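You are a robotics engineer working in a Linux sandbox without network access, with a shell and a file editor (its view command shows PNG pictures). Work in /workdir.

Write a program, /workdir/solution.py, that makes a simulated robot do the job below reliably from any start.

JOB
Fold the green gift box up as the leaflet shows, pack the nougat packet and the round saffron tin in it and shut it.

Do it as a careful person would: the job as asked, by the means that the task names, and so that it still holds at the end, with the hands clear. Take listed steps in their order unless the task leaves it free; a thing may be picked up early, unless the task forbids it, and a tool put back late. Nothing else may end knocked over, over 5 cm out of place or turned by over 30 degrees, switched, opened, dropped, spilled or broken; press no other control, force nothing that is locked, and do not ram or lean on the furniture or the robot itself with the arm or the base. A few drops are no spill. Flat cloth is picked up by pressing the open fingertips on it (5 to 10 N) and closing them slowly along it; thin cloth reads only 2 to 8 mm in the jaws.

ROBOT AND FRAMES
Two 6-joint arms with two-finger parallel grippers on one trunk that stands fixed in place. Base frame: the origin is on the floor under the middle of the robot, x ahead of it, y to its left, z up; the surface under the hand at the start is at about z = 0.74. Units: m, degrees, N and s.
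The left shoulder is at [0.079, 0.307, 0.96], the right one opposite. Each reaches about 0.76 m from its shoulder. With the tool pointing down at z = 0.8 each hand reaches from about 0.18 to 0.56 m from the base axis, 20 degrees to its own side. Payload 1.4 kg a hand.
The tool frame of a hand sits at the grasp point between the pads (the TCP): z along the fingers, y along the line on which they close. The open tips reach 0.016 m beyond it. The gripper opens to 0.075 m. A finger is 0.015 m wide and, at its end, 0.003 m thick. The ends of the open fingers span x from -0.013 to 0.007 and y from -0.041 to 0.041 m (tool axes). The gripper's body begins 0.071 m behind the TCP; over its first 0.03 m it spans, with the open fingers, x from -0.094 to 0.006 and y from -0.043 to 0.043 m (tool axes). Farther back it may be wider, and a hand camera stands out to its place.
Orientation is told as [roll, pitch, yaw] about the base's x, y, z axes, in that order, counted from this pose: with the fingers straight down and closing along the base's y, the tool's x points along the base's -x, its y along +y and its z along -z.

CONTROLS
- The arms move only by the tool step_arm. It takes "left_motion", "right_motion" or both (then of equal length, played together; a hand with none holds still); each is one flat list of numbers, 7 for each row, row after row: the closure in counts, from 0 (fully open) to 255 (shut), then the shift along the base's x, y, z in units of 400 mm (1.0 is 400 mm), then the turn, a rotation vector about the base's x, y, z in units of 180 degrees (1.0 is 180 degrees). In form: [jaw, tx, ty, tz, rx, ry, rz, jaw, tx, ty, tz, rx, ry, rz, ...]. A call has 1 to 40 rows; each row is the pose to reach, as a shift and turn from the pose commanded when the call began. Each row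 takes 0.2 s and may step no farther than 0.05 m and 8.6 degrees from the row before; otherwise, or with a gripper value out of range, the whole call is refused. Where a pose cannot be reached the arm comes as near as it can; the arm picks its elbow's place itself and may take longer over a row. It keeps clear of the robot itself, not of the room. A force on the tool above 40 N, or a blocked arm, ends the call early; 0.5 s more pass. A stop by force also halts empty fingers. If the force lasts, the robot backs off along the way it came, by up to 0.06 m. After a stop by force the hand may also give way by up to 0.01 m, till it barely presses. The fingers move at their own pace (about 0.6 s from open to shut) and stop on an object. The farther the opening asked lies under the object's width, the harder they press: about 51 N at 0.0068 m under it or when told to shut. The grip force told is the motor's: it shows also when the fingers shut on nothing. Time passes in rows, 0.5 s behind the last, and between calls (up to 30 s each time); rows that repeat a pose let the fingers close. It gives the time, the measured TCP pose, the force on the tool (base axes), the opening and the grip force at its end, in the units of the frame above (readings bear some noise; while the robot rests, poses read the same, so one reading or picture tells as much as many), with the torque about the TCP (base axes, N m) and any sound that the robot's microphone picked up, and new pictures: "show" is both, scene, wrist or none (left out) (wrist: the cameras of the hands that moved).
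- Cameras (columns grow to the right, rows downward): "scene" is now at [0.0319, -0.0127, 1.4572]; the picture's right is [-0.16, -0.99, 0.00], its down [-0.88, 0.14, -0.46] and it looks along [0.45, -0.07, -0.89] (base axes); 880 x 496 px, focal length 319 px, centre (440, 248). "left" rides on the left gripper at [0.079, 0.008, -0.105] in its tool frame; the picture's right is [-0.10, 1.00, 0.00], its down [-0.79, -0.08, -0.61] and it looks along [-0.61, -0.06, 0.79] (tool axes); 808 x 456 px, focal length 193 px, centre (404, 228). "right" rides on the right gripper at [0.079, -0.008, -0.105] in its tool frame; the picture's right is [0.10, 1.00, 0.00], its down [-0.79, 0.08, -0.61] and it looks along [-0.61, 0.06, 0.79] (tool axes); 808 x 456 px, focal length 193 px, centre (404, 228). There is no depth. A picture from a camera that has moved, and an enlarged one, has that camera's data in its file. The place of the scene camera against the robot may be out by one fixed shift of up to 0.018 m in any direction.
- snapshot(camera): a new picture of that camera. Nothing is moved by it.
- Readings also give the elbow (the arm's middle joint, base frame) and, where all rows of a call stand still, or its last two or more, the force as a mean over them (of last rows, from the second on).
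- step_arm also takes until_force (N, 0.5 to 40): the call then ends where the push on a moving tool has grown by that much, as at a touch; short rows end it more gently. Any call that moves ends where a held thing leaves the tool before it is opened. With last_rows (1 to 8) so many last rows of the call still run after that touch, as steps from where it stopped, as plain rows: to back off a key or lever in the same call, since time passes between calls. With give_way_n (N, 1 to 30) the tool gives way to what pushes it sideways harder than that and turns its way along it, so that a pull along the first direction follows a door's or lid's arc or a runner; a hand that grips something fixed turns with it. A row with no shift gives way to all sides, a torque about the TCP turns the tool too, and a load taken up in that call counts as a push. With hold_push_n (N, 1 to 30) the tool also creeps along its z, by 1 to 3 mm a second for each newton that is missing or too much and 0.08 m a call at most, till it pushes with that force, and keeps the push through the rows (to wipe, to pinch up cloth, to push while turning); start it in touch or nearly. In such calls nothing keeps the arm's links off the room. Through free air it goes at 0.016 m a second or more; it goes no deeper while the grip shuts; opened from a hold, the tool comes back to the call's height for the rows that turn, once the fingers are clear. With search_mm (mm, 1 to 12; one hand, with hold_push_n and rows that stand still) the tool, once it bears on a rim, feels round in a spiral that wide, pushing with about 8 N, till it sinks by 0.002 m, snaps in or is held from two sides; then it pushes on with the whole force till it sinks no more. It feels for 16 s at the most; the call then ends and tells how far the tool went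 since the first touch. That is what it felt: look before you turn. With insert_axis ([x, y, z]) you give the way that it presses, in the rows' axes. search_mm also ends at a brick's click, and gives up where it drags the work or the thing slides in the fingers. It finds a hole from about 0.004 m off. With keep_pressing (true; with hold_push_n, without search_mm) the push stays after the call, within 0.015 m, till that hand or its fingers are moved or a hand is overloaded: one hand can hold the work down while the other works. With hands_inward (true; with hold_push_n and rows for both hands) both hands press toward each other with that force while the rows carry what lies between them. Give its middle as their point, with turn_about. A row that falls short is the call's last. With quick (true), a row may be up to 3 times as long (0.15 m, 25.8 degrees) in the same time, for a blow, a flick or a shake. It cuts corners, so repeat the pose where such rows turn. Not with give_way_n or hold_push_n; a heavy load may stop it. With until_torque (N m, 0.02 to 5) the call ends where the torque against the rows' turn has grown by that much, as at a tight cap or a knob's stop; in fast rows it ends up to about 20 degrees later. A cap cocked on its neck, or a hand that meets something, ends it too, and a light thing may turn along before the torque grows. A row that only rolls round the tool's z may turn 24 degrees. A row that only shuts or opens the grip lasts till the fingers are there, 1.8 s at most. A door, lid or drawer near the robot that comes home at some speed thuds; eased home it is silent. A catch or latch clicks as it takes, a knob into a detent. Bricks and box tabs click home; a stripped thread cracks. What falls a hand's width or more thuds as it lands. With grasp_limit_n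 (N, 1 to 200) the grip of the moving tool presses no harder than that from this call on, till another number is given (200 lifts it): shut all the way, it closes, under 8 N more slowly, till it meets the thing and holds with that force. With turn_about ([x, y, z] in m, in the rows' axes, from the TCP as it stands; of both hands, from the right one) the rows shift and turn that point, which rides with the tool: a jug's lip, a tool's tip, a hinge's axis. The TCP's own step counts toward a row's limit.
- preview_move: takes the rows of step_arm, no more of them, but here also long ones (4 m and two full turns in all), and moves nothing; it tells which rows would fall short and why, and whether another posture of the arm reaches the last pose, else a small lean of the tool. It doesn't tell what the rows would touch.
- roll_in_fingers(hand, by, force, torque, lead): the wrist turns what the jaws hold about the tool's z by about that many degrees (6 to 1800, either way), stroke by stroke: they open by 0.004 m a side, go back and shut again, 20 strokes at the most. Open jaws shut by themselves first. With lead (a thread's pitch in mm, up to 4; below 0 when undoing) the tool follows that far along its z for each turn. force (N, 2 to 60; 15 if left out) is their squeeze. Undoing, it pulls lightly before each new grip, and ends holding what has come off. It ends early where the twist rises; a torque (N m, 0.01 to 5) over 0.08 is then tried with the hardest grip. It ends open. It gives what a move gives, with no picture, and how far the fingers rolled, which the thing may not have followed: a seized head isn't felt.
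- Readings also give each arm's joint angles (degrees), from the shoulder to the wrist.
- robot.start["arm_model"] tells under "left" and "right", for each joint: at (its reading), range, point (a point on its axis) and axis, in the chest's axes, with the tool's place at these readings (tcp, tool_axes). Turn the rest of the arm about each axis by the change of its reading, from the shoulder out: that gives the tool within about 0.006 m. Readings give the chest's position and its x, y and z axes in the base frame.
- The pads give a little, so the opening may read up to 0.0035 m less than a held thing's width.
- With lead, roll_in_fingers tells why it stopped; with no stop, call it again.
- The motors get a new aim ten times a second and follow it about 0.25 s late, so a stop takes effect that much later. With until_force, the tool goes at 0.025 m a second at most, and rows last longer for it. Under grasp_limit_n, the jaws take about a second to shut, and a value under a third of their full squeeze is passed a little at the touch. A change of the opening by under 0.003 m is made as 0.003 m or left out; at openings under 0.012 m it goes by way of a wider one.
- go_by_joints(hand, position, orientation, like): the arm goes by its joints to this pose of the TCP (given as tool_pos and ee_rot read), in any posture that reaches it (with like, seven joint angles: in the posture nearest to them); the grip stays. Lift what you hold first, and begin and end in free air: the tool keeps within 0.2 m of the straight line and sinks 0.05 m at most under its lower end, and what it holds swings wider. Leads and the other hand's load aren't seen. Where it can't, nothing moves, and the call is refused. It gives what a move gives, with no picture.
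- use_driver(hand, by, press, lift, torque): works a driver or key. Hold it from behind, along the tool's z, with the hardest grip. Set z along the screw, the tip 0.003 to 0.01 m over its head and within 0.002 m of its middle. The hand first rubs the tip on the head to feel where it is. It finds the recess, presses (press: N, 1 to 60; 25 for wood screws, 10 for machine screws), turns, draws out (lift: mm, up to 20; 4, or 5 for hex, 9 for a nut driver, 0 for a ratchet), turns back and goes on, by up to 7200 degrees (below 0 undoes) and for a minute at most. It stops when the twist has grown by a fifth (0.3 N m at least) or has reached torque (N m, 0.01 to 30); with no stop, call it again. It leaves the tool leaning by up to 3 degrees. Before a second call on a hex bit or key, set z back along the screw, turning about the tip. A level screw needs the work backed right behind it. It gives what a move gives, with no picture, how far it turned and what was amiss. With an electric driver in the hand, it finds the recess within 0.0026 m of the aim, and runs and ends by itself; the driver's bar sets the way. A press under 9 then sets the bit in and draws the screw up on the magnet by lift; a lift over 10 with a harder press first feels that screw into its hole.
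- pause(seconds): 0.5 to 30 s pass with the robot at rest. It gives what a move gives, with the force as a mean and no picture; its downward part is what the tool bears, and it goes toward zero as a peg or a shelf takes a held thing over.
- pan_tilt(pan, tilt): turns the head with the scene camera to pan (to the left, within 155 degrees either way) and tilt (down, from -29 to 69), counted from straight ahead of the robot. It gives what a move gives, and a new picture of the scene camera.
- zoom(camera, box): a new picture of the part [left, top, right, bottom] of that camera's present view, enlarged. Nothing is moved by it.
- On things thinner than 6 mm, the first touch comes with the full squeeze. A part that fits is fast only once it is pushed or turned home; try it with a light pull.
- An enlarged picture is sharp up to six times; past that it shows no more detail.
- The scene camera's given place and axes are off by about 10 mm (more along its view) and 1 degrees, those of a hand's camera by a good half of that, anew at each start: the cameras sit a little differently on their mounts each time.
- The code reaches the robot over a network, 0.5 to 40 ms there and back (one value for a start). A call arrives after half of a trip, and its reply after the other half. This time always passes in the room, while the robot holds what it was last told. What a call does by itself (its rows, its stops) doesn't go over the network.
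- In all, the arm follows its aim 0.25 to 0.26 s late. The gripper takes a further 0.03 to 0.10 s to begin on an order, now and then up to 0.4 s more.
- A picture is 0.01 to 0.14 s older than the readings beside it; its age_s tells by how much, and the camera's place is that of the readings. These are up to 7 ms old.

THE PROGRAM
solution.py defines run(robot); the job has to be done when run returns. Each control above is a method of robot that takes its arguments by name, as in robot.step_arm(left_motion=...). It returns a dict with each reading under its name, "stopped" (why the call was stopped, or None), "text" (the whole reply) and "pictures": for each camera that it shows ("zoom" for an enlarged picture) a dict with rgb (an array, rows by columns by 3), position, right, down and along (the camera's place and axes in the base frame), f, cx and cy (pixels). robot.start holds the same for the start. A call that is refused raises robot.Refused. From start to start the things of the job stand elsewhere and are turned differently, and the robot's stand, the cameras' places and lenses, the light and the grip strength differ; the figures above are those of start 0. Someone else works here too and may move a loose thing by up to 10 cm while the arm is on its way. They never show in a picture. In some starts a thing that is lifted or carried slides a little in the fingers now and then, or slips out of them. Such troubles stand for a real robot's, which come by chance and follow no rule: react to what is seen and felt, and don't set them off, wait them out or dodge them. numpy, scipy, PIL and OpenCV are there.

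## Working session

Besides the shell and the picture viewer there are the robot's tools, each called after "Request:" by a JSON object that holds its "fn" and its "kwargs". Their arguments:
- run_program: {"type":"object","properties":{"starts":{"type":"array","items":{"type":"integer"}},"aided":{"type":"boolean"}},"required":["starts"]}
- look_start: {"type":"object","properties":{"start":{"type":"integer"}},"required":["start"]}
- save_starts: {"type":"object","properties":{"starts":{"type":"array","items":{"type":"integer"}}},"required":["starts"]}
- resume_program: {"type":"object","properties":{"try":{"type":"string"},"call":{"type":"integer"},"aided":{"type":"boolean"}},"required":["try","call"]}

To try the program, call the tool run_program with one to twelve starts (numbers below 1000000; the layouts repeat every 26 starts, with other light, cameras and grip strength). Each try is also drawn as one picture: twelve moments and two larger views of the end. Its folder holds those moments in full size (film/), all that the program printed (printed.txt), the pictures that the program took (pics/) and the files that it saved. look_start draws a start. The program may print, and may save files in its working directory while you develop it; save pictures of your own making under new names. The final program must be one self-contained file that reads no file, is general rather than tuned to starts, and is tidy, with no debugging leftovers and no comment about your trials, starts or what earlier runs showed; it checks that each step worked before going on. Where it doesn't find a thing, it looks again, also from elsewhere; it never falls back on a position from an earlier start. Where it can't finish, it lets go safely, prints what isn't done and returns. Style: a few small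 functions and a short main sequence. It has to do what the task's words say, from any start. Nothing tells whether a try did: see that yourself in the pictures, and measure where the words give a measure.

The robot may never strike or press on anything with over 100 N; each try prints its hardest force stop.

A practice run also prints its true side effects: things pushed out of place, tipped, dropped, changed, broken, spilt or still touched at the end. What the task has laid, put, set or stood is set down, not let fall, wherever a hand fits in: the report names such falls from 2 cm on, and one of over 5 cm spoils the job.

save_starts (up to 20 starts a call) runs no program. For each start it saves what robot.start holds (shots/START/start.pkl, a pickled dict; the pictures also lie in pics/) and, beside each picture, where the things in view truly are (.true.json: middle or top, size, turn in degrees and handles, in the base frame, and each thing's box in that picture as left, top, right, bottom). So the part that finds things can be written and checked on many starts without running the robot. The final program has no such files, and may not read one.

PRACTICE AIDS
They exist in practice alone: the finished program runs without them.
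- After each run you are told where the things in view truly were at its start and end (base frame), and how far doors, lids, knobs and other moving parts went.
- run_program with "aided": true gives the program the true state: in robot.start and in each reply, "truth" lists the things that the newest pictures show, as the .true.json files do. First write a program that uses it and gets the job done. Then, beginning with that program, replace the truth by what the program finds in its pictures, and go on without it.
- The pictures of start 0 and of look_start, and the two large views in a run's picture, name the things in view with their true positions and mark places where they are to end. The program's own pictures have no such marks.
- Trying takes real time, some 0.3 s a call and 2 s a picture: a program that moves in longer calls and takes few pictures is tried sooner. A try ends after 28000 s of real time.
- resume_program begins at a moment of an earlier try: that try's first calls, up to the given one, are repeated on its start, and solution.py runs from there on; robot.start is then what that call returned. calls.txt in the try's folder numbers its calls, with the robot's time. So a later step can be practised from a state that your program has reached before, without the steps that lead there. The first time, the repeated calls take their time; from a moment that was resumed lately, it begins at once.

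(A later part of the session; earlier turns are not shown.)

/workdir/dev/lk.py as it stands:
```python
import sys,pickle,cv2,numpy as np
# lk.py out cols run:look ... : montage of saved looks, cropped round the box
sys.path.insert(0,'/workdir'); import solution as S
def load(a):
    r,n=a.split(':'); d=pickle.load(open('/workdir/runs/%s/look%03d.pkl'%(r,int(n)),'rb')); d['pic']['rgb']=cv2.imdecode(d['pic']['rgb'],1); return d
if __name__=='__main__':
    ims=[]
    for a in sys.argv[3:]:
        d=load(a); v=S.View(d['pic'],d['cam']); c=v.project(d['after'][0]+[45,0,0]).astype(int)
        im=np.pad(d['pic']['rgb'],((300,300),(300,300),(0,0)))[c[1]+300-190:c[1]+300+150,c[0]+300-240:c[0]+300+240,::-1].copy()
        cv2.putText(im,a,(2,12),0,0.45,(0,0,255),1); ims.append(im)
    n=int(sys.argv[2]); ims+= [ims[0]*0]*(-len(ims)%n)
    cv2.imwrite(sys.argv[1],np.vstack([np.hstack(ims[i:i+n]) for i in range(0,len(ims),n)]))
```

Request:
{"fn": "run_program", "kwargs": {"starts": [9,25,3,12,22,1], "aided": true}}

```text
start 9: the program ran to its end; ended at 1160 s after 529 calls; force stops 1, the hardest at 40 N; side effects: none; picture: runs/124_start9/film.png
truly, at the start (base frame, m): green gift box middle [0.295, 0.15, 0.741], turned -90.0 degrees; nougat packet middle [0.326, -0.221, 0.756], turned -37.0 degrees; green gift box inside top [0.299, 0.15, 0.743], turned -90.0 degrees; round saffron tin middle [0.27, -0.295, 0.756], turned -37.0 degrees; green gift box back wall middle [0.381, 0.15, 0.741], turned to -0.0 degrees (shut 90.0, open 0.0); green gift box right inner wall middle [0.295, -0.038, 0.741], turned to 0.0 degrees (shut 90.0, open 0.0); green gift box front wall middle [0.209, 0.15, 0.741], turned to 0.0 degrees (shut 90.0,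 open 0.0); green gift box right outer wall middle [0.295, 0.027, 0.741], turned to -0.0 degrees (shut 90.0, open 0.0); green gift box right back ear middle [0.38, 0.035, 0.741], turned to 0.0 degrees (shut 90.0, open 0.0); sweets board middle [0.297, -0.259, 0.744], turned -37.0 degrees; green gift box right wall top middle [0.295, -0.006, 0.741], turned to 0.0 degrees (shut 90.0, open 0.0); green gift box right front ear middle [0.21, 0.035, 0.741], turned to -0.0 degrees (shut 90.0, open 0.0); green gift box left outer wall middle [0.295, 0.273, 0.741], turned to -0.0 degrees (shut 90.0, open 0.0); green gift box left back ear middle [0.38, 0.265, 0.741], turned to 0.0 degrees (shut 90.0, open 0.0); green gift box lid middle [0.466, 0.15, 0.741], turned to -0.0 degrees (shut 90.0, open 0.0); green gift box left front ear middle [0.21, 0.265, 0.741], turned to -0.0 degrees (shut 90.0, open 0.0)
truly, at the end (base frame, m): green gift box middle [0.411, 0.112, 0.741], turned -90.0 degrees; sweets board middle [0.297, -0.259, 0.744], turned -37.0 degrees; green gift box right wall top middle [0.411, 0.022, 0.801], turned to 81.4 degrees (shut 90.0, open 0.0); green gift box left wall top middle [0.41, 0.202, 0.801], turned to 80.9 degrees (shut 90.0, open 0.0); green gift box right front ear middle [0.379, 0.022, 0.77], turned to 89.5 degrees (shut 90.0, open 0.0); green gift box right outer wall middle [0.411, 0.019, 0.771], turned to 89.6 degrees (shut 90.0, open 0.0); green gift box left front ear middle [0.378, 0.202, 0.77], turned to 89.5 degrees (shut 90.0, open 0.0); green gift box left outer wall middle [0.41, 0.206, 0.771], turned to 89.6 degrees (shut 90.0, open 0.0); green gift box right inner wall middle [0.411, 0.026, 0.773], turned to 97.8 degrees (shut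 90.0, open 0.0); green gift box left inner wall middle [0.41, 0.199, 0.773], turned to 98.3 degrees (shut 90.0, open 0.0); green gift box right lid wing middle [0.412, 0.035, 0.777], turned to 103.3 degrees (shut 90.0, open 0.0); green gift box left lid wing middle [0.411, 0.192, 0.777], turned to 95.5 degrees (shut 90.0, open 0.0); green gift box lid middle [0.411, 0.112, 0.798], turned to 91.5 degrees (shut 90.0, open 0.0); green gift box front wall middle [0.354, 0.112, 0.771], turned to 89.3 degrees (shut 90.0, open 0.0); green gift box tuck flap middle [0.357, 0.112, 0.77], turned to 88.0 degrees (shut 90.0, open 0.0); green gift box back wall middle [0.467, 0.113, 0.771], turned to 90.9 degrees (shut 90.0, open 0.0)
truly, parts that move: green gift box back wall turns from 90 (shut) to 0 (open) degrees: -0 at the start, -0 to 162.1 on the way, 90.9 at the end; green gift box right inner wall turns from 90 (shut) to 0 (open) degrees: 0 at the start, 0 to 102.7 on the way, 97.8 at the end; green gift box front wall turns from 90 (shut) to 0 (open) degrees: 0 at the start, 0 to 161.4 on the way, 89.3 at the end; green gift box right outer wall turns from 90 (shut) to 0 (open) degrees: -0 at the start, -1.7 to 90.5 on the way, 89.6 at the end; green gift box right back ear turns from 90 (shut) to 0 (open) degrees: 0 at the start, -77.6 to 152.7 on the way, 89.5 at the end; green gift box right wall top turns from 90 (shut) to 0 (open) degrees: 0 at the start, -0.1 to 90 on the way, 81.4 at the end; green gift box right front ear turns from 90 (shut) to 0 (open) degrees: -0 at the start, -78.9 to 154.2 on the way, 89.5 at the end; green gift box left outer wall turns from 90 (shut) to 0 (open) degrees: -0 at the start, -0.8 to 90.4 on the way, 89.6 at the end
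a move ended early: stopped in row 4 (right hand): the force on the tool passed its limit at 40 N (the readings are from after the stop); the commanded pose is now the measured one
the hand does not hold the saffron tin
the hand does not hold the saffron tin
done

start 25: the program ran to its end; ended at 1132 s after 499 calls; force stops 0; side effects: none; picture: runs/124_start25/film.png
truly, at the start (base frame, m): green gift box middle [0.295, 0.05, 0.741], turned -90.0 degrees; nougat packet middle [0.348, -0.402, 0.756], turned -150.0 degrees; green gift box inside top [0.299, 0.05, 0.743], turned -90.0 degrees; round saffron tin middle [0.301, -0.322, 0.756], turned -150.0 degrees; green gift box front wall middle [0.209, 0.05, 0.741], turned to 0.0 degrees (shut 90.0, open 0.0); green gift box back wall middle [0.381, 0.05, 0.741], turned to -0.0 degrees (shut 90.0, open 0.0); green gift box right outer wall middle [0.295, -0.073, 0.741], turned to -0.0 degrees (shut 90.0, open 0.0); green gift box right front ear middle [0.21, -0.065, 0.741], turned to -0.0 degrees (shut 90.0, open 0.0); green gift box left outer wall middle [0.295, 0.173, 0.741], turned to -0.0 degrees (shut 90.0, open 0.0); green gift box left front ear middle [0.21, 0.165, 0.741], turned to -0.0 degrees (shut 90.0, open 0.0); green gift box right wall top middle [0.295, -0.106, 0.741], turned to 0.0 degrees (shut 90.0, open 0.0); green gift box right back ear middle [0.38, -0.065, 0.741], turned to 0.0 degrees (shut 90.0, open 0.0); sweets board middle [0.324, -0.361, 0.744], turned -150.0 degrees; green gift box left back ear middle [0.38, 0.165, 0.741], turned to 0.0 degrees (shut 90.0, open 0.0); green gift box left wall top middle [0.295, 0.206, 0.741], turned to 0.0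 degrees (shut 90.0, open 0.0); green gift box right inner wall middle [0.295, -0.138, 0.741], turned to 0.0 degrees (shut 90.0, open 0.0)
truly, at the end (base frame, m): green gift box middle [0.405, 0.118, 0.741], turned -90.0 degrees; green gift box right wall top middle [0.405, 0.027, 0.801], turned to 81.8 degrees (shut 90.0, open 0.0); green gift box left wall top middle [0.404, 0.208, 0.801], turned to 79.7 degrees (shut 90.0, open 0.0); green gift box right outer wall middle [0.405, 0.024, 0.771], turned to 89.6 degrees (shut 90.0, open 0.0); green gift box right front ear middle [0.373, 0.027, 0.77], turned to 89.5 degrees (shut 90.0, open 0.0); green gift box right inner wall middle [0.405, 0.031, 0.772], turned to 97.4 degrees (shut 90.0, open 0.0); green gift box left front ear middle [0.372, 0.208, 0.77], turned to 89.5 degrees (shut 90.0, open 0.0); green gift box left outer wall middle [0.404, 0.211, 0.771], turned to 89.6 degrees (shut 90.0, open 0.0); green gift box right lid wing middle [0.406, 0.041, 0.777], turned to 103.3 degrees (shut 90.0, open 0.0); green gift box left inner wall middle [0.404, 0.204, 0.773], turned to 99.5 degrees (shut 90.0, open 0.0); green gift box left lid wing middle [0.405, 0.197, 0.777], turned to 96.5 degrees (shut 90.0, open 0.0); sweets board middle [0.324, -0.361, 0.744], turned -150.0 degrees; green gift box lid middle [0.405, 0.118, 0.798], turned to 91.5 degrees (shut 90.0, open 0.0); green gift box front wall middle [0.348, 0.117, 0.771], turned to 89.3 degrees (shut 90.0, open 0.0); green gift box tuck flap middle [0.351, 0.117, 0.77], turned to 88.0 degrees (shut 90.0, open 0.0); green gift box back wall middle [0.461, 0.118, 0.771], turned to 90.9 degrees (shut 90.0, open 0.0)
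truly, parts that move: green gift box front wall turns from 90 (shut) to 0 (open) degrees: 0 at the start, 0 to 159.7 on the way, 89.3 at the end; green gift box back wall turns from 90 (shut) to 0 (open) degrees: -0 at the start, -0 to 162.3 on the way, 90.9 at the end; green gift box right outer wall turns from 90 (shut) to 0 (open) degrees: -0 at the start, -1.4 to 90.4 on the way, 89.6 at the end; green gift box right front ear turns from 90 (shut) to 0 (open) degrees: -0 at the start, -74 to 153.5 on the way, 89.5 at the end; green gift box left outer wall turns from 90 (shut) to 0 (open) degrees: -0 at the start, -2.1 to 90.4 on the way, 89.6 at the end; green gift box left front ear turns from 90 (shut) to 0 (open) degrees: -0 at the start, -74 to 156.4 on the way, 89.5 at the end; green gift box right wall top turns from 90 (shut) to 0 (open) degrees: 0 at the start, -0.2 to 96 on the way, 81.8 at the end; green gift box right back ear turns from 90 (shut) to 0 (open) degrees: 0 at the start, -78.4 to 158.8 on the way, 89.5 at the end
done

start 3: the program ran to its end; ended at 1016 s after 463 calls; force stops 0; side effects: none; picture: runs/124_start3/film.png
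truly, at the start (base frame, m): green gift box middle [0.345, 0.2, 0.741], turned -90.0 degrees; nougat packet middle [0.398, -0.141, 0.756], turned 9.0 degrees; green gift box inside top [0.349, 0.2, 0.743], turned -90.0 degrees; round saffron tin middle [0.413, -0.233, 0.756], turned 9.0 degrees; green gift box back wall middle [0.431, 0.2, 0.741], turned to -0.0 degrees (shut 90.0, open 0.0); green gift box front wall middle [0.259, 0.2, 0.741], turned to 0.0 degrees (shut 90.0, open 0.0); green gift box right outer wall middle [0.345, 0.077, 0.741], turned to -0.0 degrees (shut 90.0, open 0.0); green gift box right back ear middle [0.43, 0.085, 0.741], turned to 0.0 degrees (shut 90.0, open 0.0); green gift box right front ear middle [0.26, 0.085, 0.741], turned to -0.0 degrees (shut 90.0, open 0.0); green gift box left outer wall middle [0.345, 0.323, 0.741], turned to -0.0 degrees (shut 90.0, open 0.0); green gift box right wall top middle [0.345, 0.044, 0.741], turned to 0.0 degrees (shut 90.0, open 0.0); green gift box left back ear middle [0.43, 0.315, 0.741], turned to 0.0 degrees (shut 90.0, open 0.0); green gift box left front ear middle [0.26, 0.315, 0.741], turned to -0.0 degrees (shut 90.0, open 0.0); green gift box lid middle [0.516, 0.2, 0.741], turned to -0.0 degrees (shut 90.0, open 0.0); green gift box left wall top middle [0.345, 0.356, 0.741], turned to 0.0 degrees (shut 90.0, open 0.0); green gift box right inner wall middle [0.345, 0.012, 0.741], turned to 0.0 degrees (shut 90.0, open 0.0)
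truly, at the end (base frame, m): green gift box middle [0.41, 0.12, 0.741], turned -94.0 degrees; sweets board middle [0.405, -0.189, 0.744], turned 9.0 degrees; green gift box left wall top middle [0.416, 0.21, 0.801], turned to 79.8 degrees (shut 90.0, open 0.0); green gift box right wall top middle [0.403, 0.031, 0.801], turned to 80.6 degrees (shut 90.0, open 0.0); green gift box left front ear middle [0.385, 0.213, 0.77], turned to 89.5 degrees (shut 90.0, open 0.0); green gift box left outer wall middle [0.417, 0.214, 0.771], turned to 89.6 degrees (shut 90.0, open 0.0); green gift box left inner wall middle [0.416, 0.207, 0.773], turned to 99.4 degrees (shut 90.0, open 0.0); green gift box left lid wing middle [0.416, 0.2, 0.777], turned to 96.3 degrees (shut 90.0, open 0.0); green gift box right outer wall middle [0.403, 0.027, 0.771], turned to 89.6 degrees (shut 90.0, open 0.0); green gift box right front ear middle [0.372, 0.033, 0.77], turned to 89.5 degrees (shut 90.0, open 0.0); green gift box right inner wall middle [0.404, 0.034, 0.773], turned to 98.6 degrees (shut 90.0, open 0.0); green gift box right lid wing middle [0.405, 0.044, 0.777], turned to 103.3 degrees (shut 90.0, open 0.0); green gift box lid middle [0.411, 0.12, 0.798], turned to 91.5 degrees (shut 90.0, open 0.0); green gift box front wall middle [0.353, 0.125, 0.771], turned to 89.3 degrees (shut 90.0, open 0.0); green gift box tuck flap middle [0.356, 0.124, 0.77], turned to 88.0 degrees (shut 90.0, open 0.0); green gift box back wall middle [0.466, 0.116, 0.771], turned to 90.9 degrees (shut 90.0, open 0.0)
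truly, parts that move: green gift box back wall turns from 90 (shut) to 0 (open) degrees: -0 at the start, -0 to 162.1 on the way, 90.9 at the end; green gift box front wall turns from 90 (shut) to 0 (open) degrees: 0 at the start, 0 to 158.1 on the way, 89.3 at the end; green gift box right outer wall turns from 90 (shut) to 0 (open) degrees: -0 at the start, -1.9 to 90.4 on the way, 89.6 at the end; green gift box right back ear turns from 90 (shut) to 0 (open) degrees: 0 at the start, -77.4 to 158 on the way, 89.5 at the end; green gift box right front ear turns from 90 (shut) to 0 (open) degrees: -0 at the start, -68.4 to 153.2 on the way, 89.5 at the end; green gift box left outer wall turns from 90 (shut) to 0 (open) degrees: -0 at the start, -1.1 to 90.4 on the way, 89.6 at the end; green gift box right wall top turns from 90 (shut) to 0 (open) degrees: 0 at the start, -0.1 to 92.4 on the way, 80.6 at the end; green gift box left back ear turns from 90 (shut) to 0 (open) degrees: 0 at the start, -77.4 to 161 on the way, 89.5 at the end
done

start 12: the program ran to its end; ended at 1047 s after 484 calls; force stops 0; side effects: none; picture: runs/124_start12/film.png
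truly, at the start (base frame, m): green gift box middle [0.345, 0.2, 0.741], turned -90.0 degrees; nougat packet middle [0.434, -0.145, 0.756], turned 9.0 degrees; green gift box inside top [0.349, 0.2, 0.743], turned -90.0 degrees; round saffron tin middle [0.448, -0.237, 0.756], turned 9.0 degrees; green gift box front wall middle [0.259, 0.2, 0.741], turned to 0.0 degrees (shut 90.0, open 0.0); green gift box left outer wall middle [0.345, 0.323, 0.741], turned to -0.0 degrees (shut 90.0, open 0.0); green gift box left front ear middle [0.26, 0.315, 0.741], turned to -0.0 degrees (shut 90.0, open 0.0); green gift box back wall middle [0.431, 0.2, 0.741], turned to -0.0 degrees (shut 90.0, open 0.0); green gift box left wall top middle [0.345, 0.356, 0.741], turned to 0.0 degrees (shut 90.0, open 0.0); green gift box left back ear middle [0.43, 0.315, 0.741], turned to 0.0 degrees (shut 90.0, open 0.0); green gift box right outer wall middle [0.345, 0.077, 0.741], turned to -0.0 degrees (shut 90.0, open 0.0); green gift box left inner wall middle [0.345, 0.388, 0.741], turned to 0.0 degrees (shut 90.0, open 0.0); green gift box right front ear middle [0.26, 0.085, 0.741], turned to -0.0 degrees (shut 90.0, open 0.0); green gift box right back ear middle [0.43, 0.085, 0.741], turned to 0.0 degrees (shut 90.0, open 0.0); green gift box right wall top middle [0.345, 0.044, 0.741], turned to 0.0 degrees (shut 90.0, open 0.0); green gift box lid middle [0.516, 0.2, 0.741], turned to -0.0 degrees (shut 90.0, open 0.0)
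truly, at the end (base frame, m): green gift box middle [0.392, 0.101, 0.741], turned -97.0 degrees; sweets board middle [0.44, -0.193, 0.744], turned 9.0 degrees; green gift box right wall top middle [0.382, 0.012, 0.801], turned to 79.8 degrees (shut 90.0, open 0.0); green gift box right outer wall middle [0.382, 0.008, 0.771], turned to 89.6 degrees (shut 90.0, open 0.0); green gift box right inner wall middle [0.382, 0.015, 0.773], turned to 99.4 degrees (shut 90.0, open 0.0); green gift box right front ear middle [0.35, 0.016, 0.77], turned to 89.5 degrees (shut 90.0, open 0.0); green gift box left wall top middle [0.403, 0.191, 0.801], turned to 80.0 degrees (shut 90.0, open 0.0); green gift box right lid wing middle [0.384, 0.025, 0.777], turned to 103.1 degrees (shut 90.0, open 0.0); green gift box left front ear middle [0.371, 0.195, 0.77], turned to 89.5 degrees (shut 90.0, open 0.0); green gift box left outer wall middle [0.403, 0.194, 0.771], turned to 89.6 degrees (shut 90.0, open 0.0); green gift box left inner wall middle [0.402, 0.187, 0.773], turned to 99.2 degrees (shut 90.0, open 0.0); green gift box left lid wing middle [0.402, 0.18, 0.777], turned to 96.5 degrees (shut 90.0, open 0.0); green gift box lid middle [0.393, 0.101, 0.798], turned to 91.5 degrees (shut 90.0, open 0.0); green gift box tuck flap middle [0.339, 0.108, 0.77], turned to 88.0 degrees (shut 90.0, open 0.0); green gift box front wall middle [0.336, 0.108, 0.771], turned to 89.3 degrees (shut 90.0, open 0.0); green gift box back wall middle [0.448, 0.095, 0.771], turned to 90.9 degrees (shut 90.0, open 0.0)
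truly, parts that move: green gift box front wall turns from 90 (shut) to 0 (open) degrees: 0 at the start, 0 to 158 on the way, 89.3 at the end; green gift box left outer wall turns from 90 (shut) to 0 (open) degrees: -0 at the start, -1.2 to 90.5 on the way, 89.6 at the end; green gift box left front ear turns from 90 (shut) to 0 (open) degrees: -0 at the start, -68.3 to 157.4 on the way, 89.5 at the end; green gift box back wall turns from 90 (shut) to 0 (open) degrees: -0 at the start, -0 to 162 on the way, 90.9 at the end; green gift box left wall top turns from 90 (shut) to 0 (open) degrees: 0 at the start, -0.1 to 99.5 on the way, 80 at the end; green gift box left back ear turns from 90 (shut) to 0 (open) degrees: 0 at the start, -76.8 to 160.5 on the way, 89.5 at the end; green gift box right outer wall turns from 90 (shut) to 0 (open) degrees: -0 at the start, -0 to 90.6 on the way, 89.6 at the end; green gift box left inner wall turns from 90 (shut) to 0 (open) degrees: 0 at the start, 0 to 100.8 on the way, 99.2 at the end
done

start 22: the program ran to its end; ended at 848 s after 347 calls; force stops 0; side effects: none; picture: runs/124_start22/film.png
truly, at the start (base frame, m): green gift box middle [0.345, 0.2, 0.741], turned -90.0 degrees; nougat packet middle [0.361, -0.256, 0.756], turned -163.0 degrees; green gift box inside top [0.349, 0.2, 0.743], turned -90.0 degrees; round saffron tin middle [0.334, -0.167, 0.756], turned -163.0 degrees; sweets board middle [0.347, -0.21, 0.744], turned -163.0 degrees; green gift box front wall middle [0.259, 0.2, 0.741], turned to 0.0 degrees (shut 90.0, open 0.0); green gift box right front ear middle [0.26, 0.085, 0.741], turned to -0.0 degrees (shut 90.0, open 0.0); green gift box right inner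 wall middle [0.345, 0.012, 0.741], turned to 0.0 degrees (shut 90.0, open 0.0); green gift box right outer wall middle [0.345, 0.077, 0.741], turned to -0.0 degrees (shut 90.0, open 0.0); green gift box right wall top middle [0.345, 0.044, 0.741], turned to 0.0 degrees (shut 90.0, open 0.0); green gift box back wall middle [0.431, 0.2, 0.741], turned to -0.0 degrees (shut 90.0, open 0.0); green gift box right back ear middle [0.43, 0.085, 0.741], turned to 0.0 degrees (shut 90.0, open 0.0); green gift box left front ear middle [0.26, 0.315, 0.741], turned to -0.0 degrees (shut 90.0, open 0.0); green gift box left outer wall middle [0.345, 0.323, 0.741], turned to -0.0 degrees (shut 90.0, open 0.0); green gift box left back ear middle [0.43, 0.315, 0.741], turned to 0.0 degrees (shut 90.0, open 0.0); green gift box left wall top middle [0.345, 0.356, 0.741], turned to 0.0 degrees (shut 90.0, open 0.0)
truly, at the end (base frame, m): green gift box middle [0.399, 0.083, 0.742], turned -93.0 degrees; nougat packet middle [0.361, -0.256, 0.756], turned -163.0 degrees; green gift box inside top [0.403, 0.083, 0.743], turned -93.0 degrees; round saffron tin middle [0.334, -0.167, 0.756], turned -163.0 degrees; sweets board middle [0.347, -0.21, 0.744], turned -163.0 degrees; green gift box right lid wing middle [0.473, -0.024, 0.852], turned to -4.1 degrees (shut 90.0, open 0.0); green gift box right wall top middle [0.395, -0.007, 0.8], turned to 94.8 degrees (shut 90.0, open 0.0); green gift box right front ear middle [0.363, -0.005, 0.77], turned to 89.5 degrees (shut 90.0, open 0.0); green gift box right outer wall middle [0.394, -0.01, 0.771], turned to 89.6 degrees (shut 90.0, open 0.0); green gift box right inner wall middle [0.395, -0.003, 0.771], turned to 85.1 degrees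 (shut 90.0, open 0.0); green gift box left inner wall middle [0.409, 0.271, 0.743], turned to 0.2 degrees (shut 90.0, open 0.0); green gift box left wall top middle [0.407, 0.239, 0.742], turned to 0.2 degrees (shut 90.0, open 0.0); green gift box left lid wing middle [0.482, 0.183, 0.853], turned to 0.4 degrees (shut 90.0, open 0.0); green gift box left front ear middle [0.372, 0.178, 0.77], turned to 81.1 degrees (shut 90.0, open 0.0); green gift box lid middle [0.476, 0.079, 0.852], turned to -19.6 degrees (shut 90.0, open 0.0); green gift box tuck flap middle [0.505, 0.078, 0.927], turned to -0.0 degrees (shut 90.0, open 0.0)
truly, parts that move: green gift box front wall turns from 90 (shut) to 0 (open) degrees: 0 at the start, 0 to 158.2 on the way, 89.3 at the end; green gift box right front ear turns from 90 (shut) to 0 (open) degrees: -0 at the start, -69.1 to 155.5 on the way, 89.5 at the end; green gift box right inner wall turns from 90 (shut) to 0 (open) degrees: 0 at the start, 0 to 109.4 on the way, 85.1 at the end; green gift box right outer wall turns from 90 (shut) to 0 (open) degrees: -0 at the start, -1.1 to 90.4 on the way, 89.6 at the end; green gift box right wall top turns from 90 (shut) to 0 (open) degrees: 0 at the start, -0.1 to 95 on the way, 94.8 at the end; green gift box back wall turns from 90 (shut) to 0 (open) degrees: -0 at the start, -0 to 162.2 on the way, 88.8 at the end; green gift box right back ear turns from 90 (shut) to 0 (open) degrees: 0 at the start, -77.9 to 156.4 on the way, 89.5 at the end; green gift box left front ear turns from 90 (shut) to 0 (open) degrees: -0 at the start, -69.1 to 156.5 on the way, 81.1 at the end
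a move ended early: stopped in row 25 (right hand): the arm was blocked (hand on something outside); the commanded pose is now the measured one
a move ended early: stopped in row 26 (right hand): the arm was blocked (hand on something outside); the commanded pose is now the measured one
the box has moved
the box has moved
FAILED left: it failed 4 times ['f:1396']

start 1: the program ran to its end; ended at 1010 s after 471 calls; force stops 0; side effects: none; picture: runs/124_start1/film.png
truly, at the start (base frame, m): green gift box middle [0.395, 0.15, 0.741], turned -90.0 degrees; nougat packet middle [0.414, -0.289, 0.756], turned 154.0 degrees; green gift box inside top [0.399, 0.15, 0.743], turned -90.0 degrees; round saffron tin middle [0.456, -0.206, 0.756], turned 154.0 degrees; green gift box front wall middle [0.309, 0.15, 0.741], turned to 0.0 degrees (shut 90.0, open 0.0); green gift box right front ear middle [0.31, 0.035, 0.741], turned to -0.0 degrees (shut 90.0, open 0.0); green gift box right outer wall middle [0.395, 0.027, 0.741], turned to -0.0 degrees (shut 90.0, open 0.0); green gift box right wall top middle [0.395, -0.006, 0.741], turned to 0.0 degrees (shut 90.0, open 0.0); green gift box left front ear middle [0.31, 0.265, 0.741], turned to -0.0 degrees (shut 90.0, open 0.0); green gift box right inner wall middle [0.395, -0.038, 0.741], turned to 0.0 degrees (shut 90.0, open 0.0); green gift box back wall middle [0.481, 0.15, 0.741], turned to -0.0 degrees (shut 90.0, open 0.0); green gift box right back ear middle [0.48, 0.035, 0.741], turned to 0.0 degrees (shut 90.0, open 0.0); green gift box left outer wall middle [0.395, 0.273, 0.741], turned to -0.0 degrees (shut 90.0, open 0.0); green gift box left wall top middle [0.395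, 0.306, 0.741], turned to 0.0 degrees (shut 90.0, open 0.0); sweets board middle [0.436, -0.246, 0.744], turned 154.0 degrees; green gift box left back ear middle [0.48, 0.265, 0.741], turned to 0.0 degrees (shut 90.0, open 0.0)
truly, at the end (base frame, m): green gift box middle [0.382, 0.138, 0.741], turned -90.0 degrees; sweets board middle [0.436, -0.246, 0.744], turned 154.0 degrees; green gift box left wall top middle [0.382, 0.229, 0.801], turned to 79.7 degrees (shut 90.0, open 0.0); green gift box right wall top middle [0.382, 0.048, 0.801], turned to 81.2 degrees (shut 90.0, open 0.0); green gift box left front ear middle [0.35, 0.228, 0.77], turned to 89.5 degrees (shut 90.0, open 0.0); green gift box left outer wall middle [0.382, 0.232, 0.771], turned to 89.6 degrees (shut 90.0, open 0.0); green gift box right outer wall middle [0.382, 0.045, 0.771], turned to 89.6 degrees (shut 90.0, open 0.0); green gift box right front ear middle [0.35, 0.048, 0.77], turned to 89.5 degrees (shut 90.0, open 0.0); green gift box left inner wall middle [0.382, 0.225, 0.773], turned to 99.5 degrees (shut 90.0, open 0.0); green gift box right inner wall middle [0.382, 0.052, 0.773], turned to 98.0 degrees (shut 90.0, open 0.0); green gift box left lid wing middle [0.382, 0.218, 0.777], turned to 96.4 degrees (shut 90.0, open 0.0); green gift box right lid wing middle [0.383, 0.061, 0.777], turned to 103.3 degrees (shut 90.0, open 0.0); green gift box lid middle [0.382, 0.138, 0.798], turned to 91.5 degrees (shut 90.0, open 0.0); green gift box front wall middle [0.325, 0.138, 0.771], turned to 89.3 degrees (shut 90.0, open 0.0); green gift box tuck flap middle [0.328, 0.138, 0.77], turned to 88.0 degrees (shut 90.0, open 0.0); green gift box back wall middle [0.438, 0.138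, 0.771], turned to 90.9 degrees (shut 90.0, open 0.0)
truly, parts that move: green gift box front wall turns from 90 (shut) to 0 (open) degrees: 0 at the start, 0 to 158.5 on the way, 89.3 at the end; green gift box right front ear turns from 90 (shut) to 0 (open) degrees: -0 at the start, -69.8 to 155.8 on the way, 89.5 at the end; green gift box right outer wall turns from 90 (shut) to 0 (open) degrees: -0 at the start, -1.8 to 90.4 on the way, 89.6 at the end; green gift box right wall top turns from 90 (shut) to 0 (open) degrees: 0 at the start, -0.1 to 93.6 on the way, 81.2 at the end; green gift box left front ear turns from 90 (shut) to 0 (open) degrees: -0 at the start, -69.8 to 156.8 on the way, 89.5 at the end; green gift box right inner wall turns from 90 (shut) to 0 (open) degrees: 0 at the start, 0 to 99.8 on the way, 98 at the end; green gift box back wall turns from 90 (shut) to 0 (open) degrees: -0 at the start, -0 to 162.5 on the way, 90.9 at the end; green gift box right back ear turns from 90 (shut) to 0 (open) degrees: 0 at the start, -78.8 to 158.1 on the way, 89.5 at the end
done
```

```bash
cd /workdir; sed -n '/== earsr/,$p' runs/124_start22/log.txt | cut -c1-220
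```

```text
== earsr 236 907s
L238 hold_down n241 moved(0,0)0 Rbe=82[91] box(0,2,0)0 | l(-6,1,2) w50 F15
T242 square  BW=92 Rbe=89 box(0,2,0)0 | l(-6,1,2) w50 F16 r(-1,0,-2) w3 F5
T249 square  BW=85 FW=92 Rbe=82 Rfe=91 | l(-7,1,2) w50 F16 r(-5,1,3) w5 F7
L254 make_side n252 moved(-1,-1)0 FW=87 Rbe=82[91] Rfe=81 box(0,2,0)0 | l(-7,1,2) w50 F16
T258 pry up Riw=3 Row=4 Rtp=4 box(0,2,0)0 | l(-7,1,2) w50 F16 r(-3,-3,-4) w71 F6
T260 pry top Riw=14 Row=21 Rtp=20 box(0,2,0)0 | l(-7,0,2) w50 F16 r(-1,-8,-4) w71 F3
L262 pry n245 moved(0,0)0 Riw=1 Row=6[0] Rtp=6[14] box(0,2,0)0 | l(-7,0,2) w50 F15 r(-4,-3,1) w0 F2
T266 roll_side  Rbe=90 Rfe=90 Row=90 box(0,2,0)0 | l(-7,0,2) w50 F16 r(-1,-1,-2) w0 F3
T269 roll_side  Riw=13 Rtp=58 box(0,2,0)0 | l(-7,1,1) w50 F15 r(1,-6,5) w72 F1
T271 roll_side  Riw=28 Rtp=91 box(0,2,0)0 | l(-7,1,1) w50 F15 r(0,-5,-1) w48 F3
T273 roll_side  Riw=66 box(0,2,0)0 | l(-7,1,1) w50 F15 r(1,-2,1) w23 F4
  !274 ['stopped in row 9 (right hand): the held thing left the tool; the commanded pose is now the measured one']
T277 roll_side  Riw=106 Rtp=74 | l(-7,2,1) w50 F15 r(3,3,5) w9 F8
  !283 ['heard: click, click']
L289 withdraw n286 moved(0,-4)1 Riw=99 Rtp=80 box(0,2,0)-0 | 
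== right 289 1107s
L297 withdraw n272 moved(-1,2)1 box(0,3,0)0 | 
  !298 ['stopped in row 25 (right hand): the arm was blocked (hand on something outside); the commanded pose is now the measured one']
TROUBLE a move ended early: stopped in row 25 (right hand): the arm was blocked (hand on something outside); the comma ['make_side:1095', 'hold_down:732', 'press:726', 'move:272', 'send:256']
L303 withdraw n269 moved(18,55)10 Rtp=95[80] box(0,2,1)0 | 
RETRY make_side 1
L311 withdraw n273 moved(-1,2)0 Riw=85[100] Rtp=95[80] box(0,3,1)-0 | 
  !312 ['stopped in row 26 (right hand): the arm was blocked (hand on something outside); the commanded pose is now the measured one']
TROUBLE a move ended early: stopped in row 26 (right hand): the arm was blocked (hand on something outside); the comma ['make_side:1095', 'hold_down:732', 'press:726', 'move:272', 'send:256']
L317 withdraw n277 moved(3,63)19 Rtp=93[80] | 
RETRY make_side 1
L325 withdraw n271 moved(1,-2)0 Riw=86[100] Rtp=93[80] box(0,3,1)1 | 
L327 hold_down n89 moved(24,44)-7 BW=89 FW=90 Riw=85[100] Rtp=95[80] box(-14,5,32)9 tilt 20 | r(-1,-19,8) w49 F19
TROUBLE the box has moved ['make_side:1095']
L332 withdraw n277 moved(-20,-52)5 Riw=85[100] Rtp=94[80] box(0,3,0)-0 | 
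RETRY make_side 1
L340 withdraw n282 moved(1,-2)0 Riw=85[100] Rtp=94[80] box(1,3,0)-0 | 
L342 hold_down n70 moved(38,66)-13 Riw=85[100] Rtp=95[80] box(-27,-12,51)16 tilt 33 | r(-2,-20,7) w49 F17
TROUBLE the box has moved ['make_side:1095']
L347 withdraw n287 moved(-29,-76)9 Riw=85[100] Rtp=95[80] box(0,2,1)0 | l(-2,1,1) w31 F3
RETRY make_side 1
FAILED left: it failed 4 times ['f:1396']
```

```bash
cd /workdir; sed -n '/== nougat/,/== tin/p' runs/124_start9/log.txt | cut -c1-200; grep -H "RETRY\|TROUBLE\|force\|^==" runs/124_*/log.txt | grep -v "== " | cut -c1-230
```

```text
== nougat 385 1412s
L393 withdraw n248 moved(5,2)0 box(9,-2,0)-0 | 
S395 saf 1.21 (262,-299,762) 0 true-seen (8,4,3) -37.0 0
S397 saf 0.88 (255,-298,765) 0 true-seen (15,3,0) -37.0 0
T400 pick  box(9,-2,0)-0 | 
  !401 ['stopped in row 4 (right hand): the held thing left the tool; the commanded pose is now the measured one']
T403 pack_in  box(9,-2,0)-0 | 
T406 pack_in  box(9,-2,0)-0 | 
TROUBLE the hand does not hold the saffron tin []
L411 withdraw n246 moved(0,0)-0 box(9,-2,0)-0 | 
RETRY pack_in saffron tin
S413 saf 1.27 (258,-299,762) 0 true-seen (8,4,3) -36.0 0
S415 saf 0.95 (251,-297,765) 0 true-seen (15,2,0) -36.0 0
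T418 pick  box(9,-2,0)-0 | 
T420 pack_in  box(9,-2,0)-0 | 
  !421 ['stopped in row 8 (right hand): the held thing left the tool; the commanded pose is now the measured one']
T423 pack_in  box(9,-2,0)-0 | r(-1,1,-1) w0 F3
T426 pack_in  box(9,-2,0)-0 | r(2,0,0) w60 F2
TROUBLE the hand does not hold the saffron tin []
L431 withdraw n246 moved(0,0)0 box(9,-2,0)-0 | 
RETRY pack_in saffron tin
S433 saf 1.47 (292,-249,762) 0 true-seen (8,3,3) -54.0 0
S435 saf 0.95 (287,-249,765) 0 true-seen (13,3,0) -54.0 0
T438 pick  box(9,-2,0)-0 | 
T440 pack_in  box(9,-2,0)-0 | 
T442 pack_in  box(9,-2,0)-0 | r(-2,1,-1) w51 F4
T444 pack_in  box(9,-2,0)-0 | r(-1,1,-2) w51 F3
T446 pack_in  box(9,-2,0)-0 | r(-3,2,-4) w51 F6
T448 pack_in  box(9,-2,0)-0 | r(-2,1,-2) w51 F1
T450 pack_in  box(9,-2,0)-0 | r(-1,2,-3) w51 F4
T452 pack_in  box(9,-2,0)-0 | r(-4,0,2) w51 F6
T455 pack_in  box(9,-1,0)-0 | r(0,0,-1) w60 F4
L460 withdraw n247 moved(0,2)-0 box(9,-2,0)-0 | 
S462 saf 1.68 (409,64,762) 0 true-seen (10,-1,-2) -129.0 0
== tin 462 1557s
runs/124_start12/log.txt:RETRY shut_lid
runs/124_start22/log.txt:TROUBLE a move ended early: stopped in row 25 (right hand): the arm was blocked (hand on something outside); the comma ['make_side:1095', 'hold_down:732', 'press:726', 'move:272', 'send:256']
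runs/124_start22/log.txt:RETRY make_side 1
runs/124_start22/log.txt:TROUBLE a move ended early: stopped in row 26 (right hand): the arm was blocked (hand on something outside); the comma ['make_side:1095', 'hold_down:732', 'press:726', 'move:272', 'send:256']
runs/124_start22/log.txt:RETRY make_side 1
runs/124_start22/log.txt:TROUBLE the box has moved ['make_side:1095']
runs/124_start22/log.txt:RETRY make_side 1
runs/124_start22/log.txt:TROUBLE the box has moved ['make_side:1095']
runs/124_start22/log.txt:RETRY make_side 1
runs/124_start25/log.txt:RETRY crease_wall back
runs/124_start9/log.txt:  !75 ['stopped in row 4 (right hand): the force on the tool passed its limit at 40 N (the readings are from after the stop); the commanded pose is now the measured o
runs/124_start9/log.txt:TROUBLE a move ended early: stopped in row 4 (right hand): the force on the tool passed its limit at 40 N (the reading ['bend_wall:855', 'pry:839', 'move:272', 'send:256']
runs/124_start9/log.txt:RETRY bend_wall front
runs/124_start9/log.txt:TROUBLE the hand does not hold the saffron tin []
runs/124_start9/log.txt:RETRY pack_in saffron tin
runs/124_start9/log.txt:TROUBLE the hand does not hold the saffron tin []
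runs/124_start9/log.txt:RETRY pack_in saffron tin
```

```bash
cd /workdir; python3 dev/lk.py /tmp/a.png 2 124_start22:289 124_start22:297 124_start22:303 124_start22:325 124_start22:327 124_start22:342; grep "^cal\|^res\|berth" runs/124_start22/log.txt; sed -n '297,303p' runs/124_start22/calls.txt
```

```text
cal left [-0.4  0.1  0.4 -0.5 -1.7 -1.2] [-1.5  0.   3.2] [-0.1  0.4  0.1]
cal right [ 0.2 -0.8  0.7  1.   2.4  2.2] [-2.3  0.1 -0.8] [0.1 0.  0.1]
res [0.2 0.4 0.3 0.1 0.3 0.3] 0.8 6
berth (410,132)
cal left [-0.6 -0.2  0.1 -0.  -1.7 -1.2] [-0.6 -0.9  6.4] [-0.2  0.6  0.1]
cal right [ 0.1 -0.4  0.9  0.3  1.9  2.1] [-3.7  0.  -4.6] [0.3 0.  0.1]
res [1.1 0.9 0.9 0.6 0.8 0.9] 2.9 26
297 727.7 s zoom
298 734.1 s step_arm
299 735.5 s step_arm
300 737.2 s step_arm
301 738.5 s step_arm
302 742.1 s step_arm
303 742.1 s zoom
```

View /tmp/a.png

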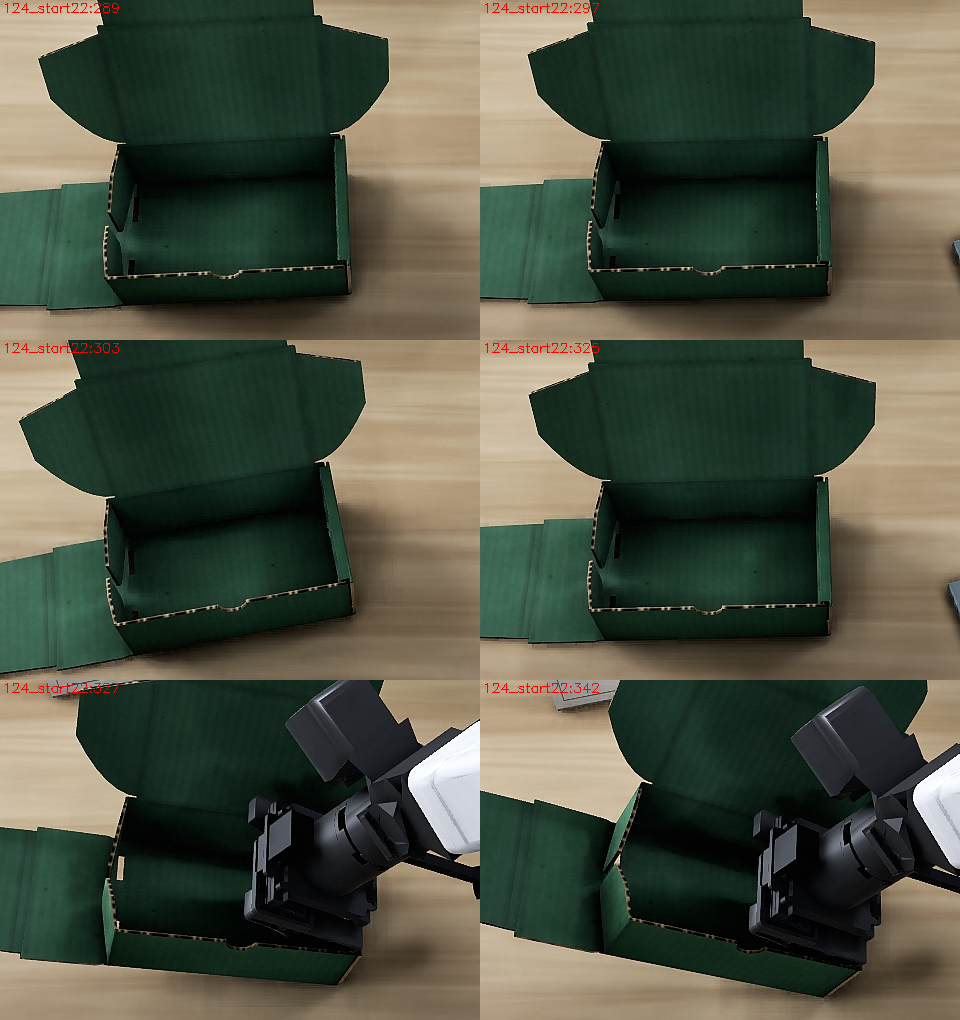

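```bash
cd /workdir; for f in runs/12[234]_start*/log.txt; do echo -n "$f "; sed -n '/== right/,/== left/p' $f | grep hold_down | head -1 | cut -c1-150; done; cat dev/col.py; cat dev/t3.py
```

```text
runs/122_start0/log.txt L299 hold_down n244 moved(1,2)-0 BW=88 FW=90 box(0,9,0)1 | r(-6,0,0) w49 F16
runs/122_start10/log.txt L298 hold_down n228 moved(1,4)1 BW=88 FW=89 box(3,5,1)1 | r(-10,4,2) w50 F17
runs/122_start23/log.txt L329 hold_down n211 moved(0,1)-0 Rtp=81 box(-3,-6,0)-2 | r(-7,2,0) w50 F16
runs/122_start5/log.txt L297 hold_down n251 moved(0,1)-0 BW=88 FW=89 box(4,1,0)1 | r(-6,0,0) w50 F15
runs/122_start8/log.txt L299 hold_down n236 moved(0,1)-0 FW=90 box(9,-3,0)-1 | r(-8,2,0) w50 F15
runs/123_start0/log.txt L298 hold_down n255 moved(1,1)-0 FW=89 box(-1,9,0)1 | r(-6,2,0) w49 F16
runs/123_start15/log.txt L290 hold_down n257 moved(1,4)0 FW=90 Rtp=81 box(-10,2,0)-1 | r(-2,5,2) w50 F14
runs/123_start21/log.txt L297 hold_down n231 moved(0,1)-0 FW=89 box(7,2,0)1 | r(-6,2,0) w50 F16
runs/123_start23/log.txt L296 hold_down n222 moved(0,0)-0 BW=88 FW=89 box(-1,-7,0)-1 | r(-6,2,1) w50 F16
runs/123_start9/log.txt L298 hold_down n219 moved(0,1)-0 BW=88 box(8,-2,0)-1 | r(-6,1,1) w50 F16
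runs/124_start1/log.txt L293 hold_down n233 moved(1,4)0 BW=88 box(-12,17,0)3 | r(-10,4,0) w49 F16
runs/124_start12/log.txt L301 hold_down n231 moved(1,1)-0 FW=89 box(13,-2,0)-1 | r(-5,1,0) w49 F14
runs/124_start22/log.txt TROUBLE a move ended early: stopped in row 25 (right hand): the arm was blocked (hand on something outside); the comma ['make_side:1095', 'hold_down:7
runs/124_start25/log.txt L327 hold_down n217 moved(0,6)1 box(9,5,1)1 | r(-10,1,1) w50 F17
runs/124_start3/log.txt L300 hold_down n241 moved(1,3)0 BW=88 FW=89 box(9,-2,0)0 | r(-7,4,1) w50 F17
runs/124_start9/log.txt L318 hold_down n222 moved(1,2)0 BW=88 FW=89 Riw=98 Rtp=81 box(8,-2,0)-0 | r(-7,4,1) w49 F17
"""offline clearance of a hand (left-hand notation) to the card"""
import sys; sys.path.insert(0,'/workdir')
import numpy as np, cv2, pickle
import solution as S
from solution import *
def box(x,y,z,d=7):
    g=np.stack(np.meshgrid(*[np.linspace(a,b,int((b-a)/d)+2) for a,b in (x,y,z)]),-1).reshape(-1,3)
    return g[(np.isin(g[:,0],x))|np.isin(g[:,1],y)|np.isin(g[:,2],z)]
th=np.radians(np.arange(0,360,15))
BODY=np.vstack([box((-94,6),(-47,47),(-101,-71)), np.vstack([np.c_[-44+33*np.cos(th),33*np.sin(th),np.full(len(th),z)] for z in range(-190,-100,8)])])
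c=box((-22,22),(-22,22),(-22,5)); CAM=np.vstack([c@ry(-37.6).T+[79,0,-105], box((0,70),(-12,12),(-140,-125))])
def parts(p):
    tcp=p.p-p.axes@p.offset(); F=FINGER[::1]
    out={}
    for n,s in (('f+',1),('f-',-1)):
        f=F[F[:,1]*s>0]; fi=f.copy(); fi[:,1]=s*np.interp(-f[:,2],[0,25,68],[0,0,4])
        out[n]=np.vstack([f,fi])+[1.5,s*p.gap/2,16]
    out['body']=BODY; out['cam']=CAM
    return {k:tcp+v@p.axes.T for k,v in out.items()}
def poly_d(pts,poly):
    a=np.array(poly,float); b=np.roll(a,-1,0); d=b-a; L=(d*d).sum(1)+1e-9
    t=np.clip(((pts[:,None]-a)*d).sum(2)/L,0,1); dist=np.linalg.norm(pts[:,None]-a-t[...,None]*d,axis=2).min(1)
    y=pts[:,1,None]; cross=((a[:,1]>y)!=(b[:,1]>y))&(pts[:,0,None]<a[:,0]+(y-a[:,1])*d[:,0]/np.where(d[:,1]==0,1,d[:,1]))
    return np.where(cross.sum(1)%2,0,dist)
def chk(p,ang,far=None,lim=6,skip=(),world=None):
    P=parts(p); res={}
    for k,v in P.items():
        z=(v if world is None else v@world[0].T+world[1])[:,2].min()
        if z<lim: res['table/'+k]=z
        for sgn,an in ((1,ang),(-1,far or ang)):
            for n in PANELS:
                if n in skip and k[0]=='f': continue
                r,s=placed(n,an); q=(v*[1,sgn,1]-s)@r; q=q[np.abs(q[:,2]-1.5)<lim+2]
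                if len(q):
                    d=np.hypot(poly_d(q[:,:2],PANELS[n][3]),q[:,2]-1.5).min()-1.5
                    key=('~' if sgn<0 and n not in('floor','front','back','lid','tuck') else '')+n+'/'+k
                    if d<lim: res[key]=min(d,res.get(key,99))
    return ' '.join('%s:%.0f'%kv for kv in res.items())
class F_: start=pickle.load(open('/workdir/shots/0/start.pkl','rb'))
RIG=Rig(F_)
def room(side,poses,x=400,ys=(50,150,250),other=None):
    o=[]
    for y in ys:
        RIG.origin=np.array([x,y,740.])
        RIG.arms[-side].wanted=np.radians([-60,0,100,70,90,0]) if other is None else RIG.solve(-side,other,EASY_POSTURE)
        o.append(int(RIG.room({side:poses})))
    return o
def clear(p,ang,far=None,skip=(),cap=25,near=16):
    """least clearance of the hand, leaving out skipped panels for the fingers and the table near the tips"""
    P=parts(p); best=cap
    for k,v in P.items():
        if k[0]=='f': v=v[::3]
        w=v[np.linalg.norm(v-p.p,axis=1)>near] if k[0]=='f' else v
        best=min(best,w[:,2].min())
        for sgn,an in ((1,ang),(-1,far or ang)):
            for n in PANELS:
                if n in skip and k[0]=='f' and sgn>0: continue
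                r,s=placed(n,an); q=(w*[1,sgn,1]-s)@r; q=q[np.abs(q[:,2]-1.5)<best+1.5]
                if len(q): best=min(best,np.hypot(poly_d(q[:,:2],PANELS[n][3]),q[:,2]-1.5).min()-1.5)
    return best
def why(paths, origin):
    """which limit binds"""
    RIG.origin=np.array([*origin,740.]); o=[]; sp={}
    for s,p in paths.items():
        a=RIG.arms[s]; q=a.inverse(*RIG.tool(s,p),EASY_POSTURE)
        if q is None: return NAME[s][0]+' out'
        m=np.degrees(np.abs(a.limits-q[:,None]).min(1)); c,r=sp[s]=a.spheres(q)
        t=np.linalg.norm(np.maximum(c[:,[0,2]]-[160,875],0),axis=1)-r
        o.append('%s J%d:%.0f j3=%.0f tr%.0f'%(NAME[s][0],m.argmin()+1,m.min(),np.degrees(q[2]),t.min()))
    if len(sp)==2:
        d=np.linalg.norm(sp[1][0][:,None]-sp[-1][0],axis=2)-sp[1][1][:,None]-sp[-1][1]; i,j=np.unravel_index(d.argmin(),d.shape); o.append('LR%.0f(%d,%d)'%(d.min(),i,j))
    return ' '.join(o)
def lr(paths, origin):
    """arm-arm room with and without the feed-forward"""
    RIG.origin=np.array([*origin,740.]); sp={}
    for s,p in paths.items():
        a=RIG.arms[s]; q=a.inverse(*RIG.tool(s,p),EASY_POSTURE)
        if q is None: return -99
        ff=a.forward(q)[2][:3].T@RIG.frame(s)@p.force/STIFFNESS
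        sp[s]=[a.spheres(q),a.spheres(q+ff)]
    return int(min((np.linalg.norm(sp[1][k][0][:,None]-sp[-1][k][0],axis=2)-sp[1][k][1][:,None]-sp[-1][k][1]).min() for k in (0,1)))
import sys; sys.path.insert(0,'/workdir')
import pickle, solution as S, numpy as np
from solution import *
class R: start=pickle.load(open('/workdir/shots/0/start.pkl','rb'))
A=Rig(R)
def cmd(s,p):
    a=A.arms[s]; q=A.solve(s,p,EASY_POSTURE); return q+a.forward(q)[2][:3].T@A.frame(s)@p.force/STIFFNESS
def gap(l,r):
    (a,ra),(b,rb)=A.arms[1].spheres(cmd(1,l)),A.arms[-1].spheres(cmd(-1,r))
    d=np.linalg.norm(a[:,None]-b,axis=2)-ra[:,None]-rb; i,j=np.unravel_index(d.argmin(),d.shape); return '%3.0f(%d,%d)'%(d.min(),i,j)
seated = Pose([-6, 85.5, 14], aim(-4, 26), 10, -1)
for box in ((382,130,1.5),(376,156,1.5),(369,196,1.5)):
    A.origin=np.array([*box[:2],740.]); A.yaw=box[2]
    for H in (ON_FLOOR,Pose([3,42,3],aim(36,2,90),50),Pose([3,38,3],aim(38,2,90),50)):
      for fr in ([0,0,-10],[0,2,-2]):
        print(box,H.p[1],fr,*[gap(h,seated.but(force=fr)) for h in [H.but(force=[0,0,-f]) for f in (17,10,5,0)]+[H.back(b) for b in (30,60,95)]])
```

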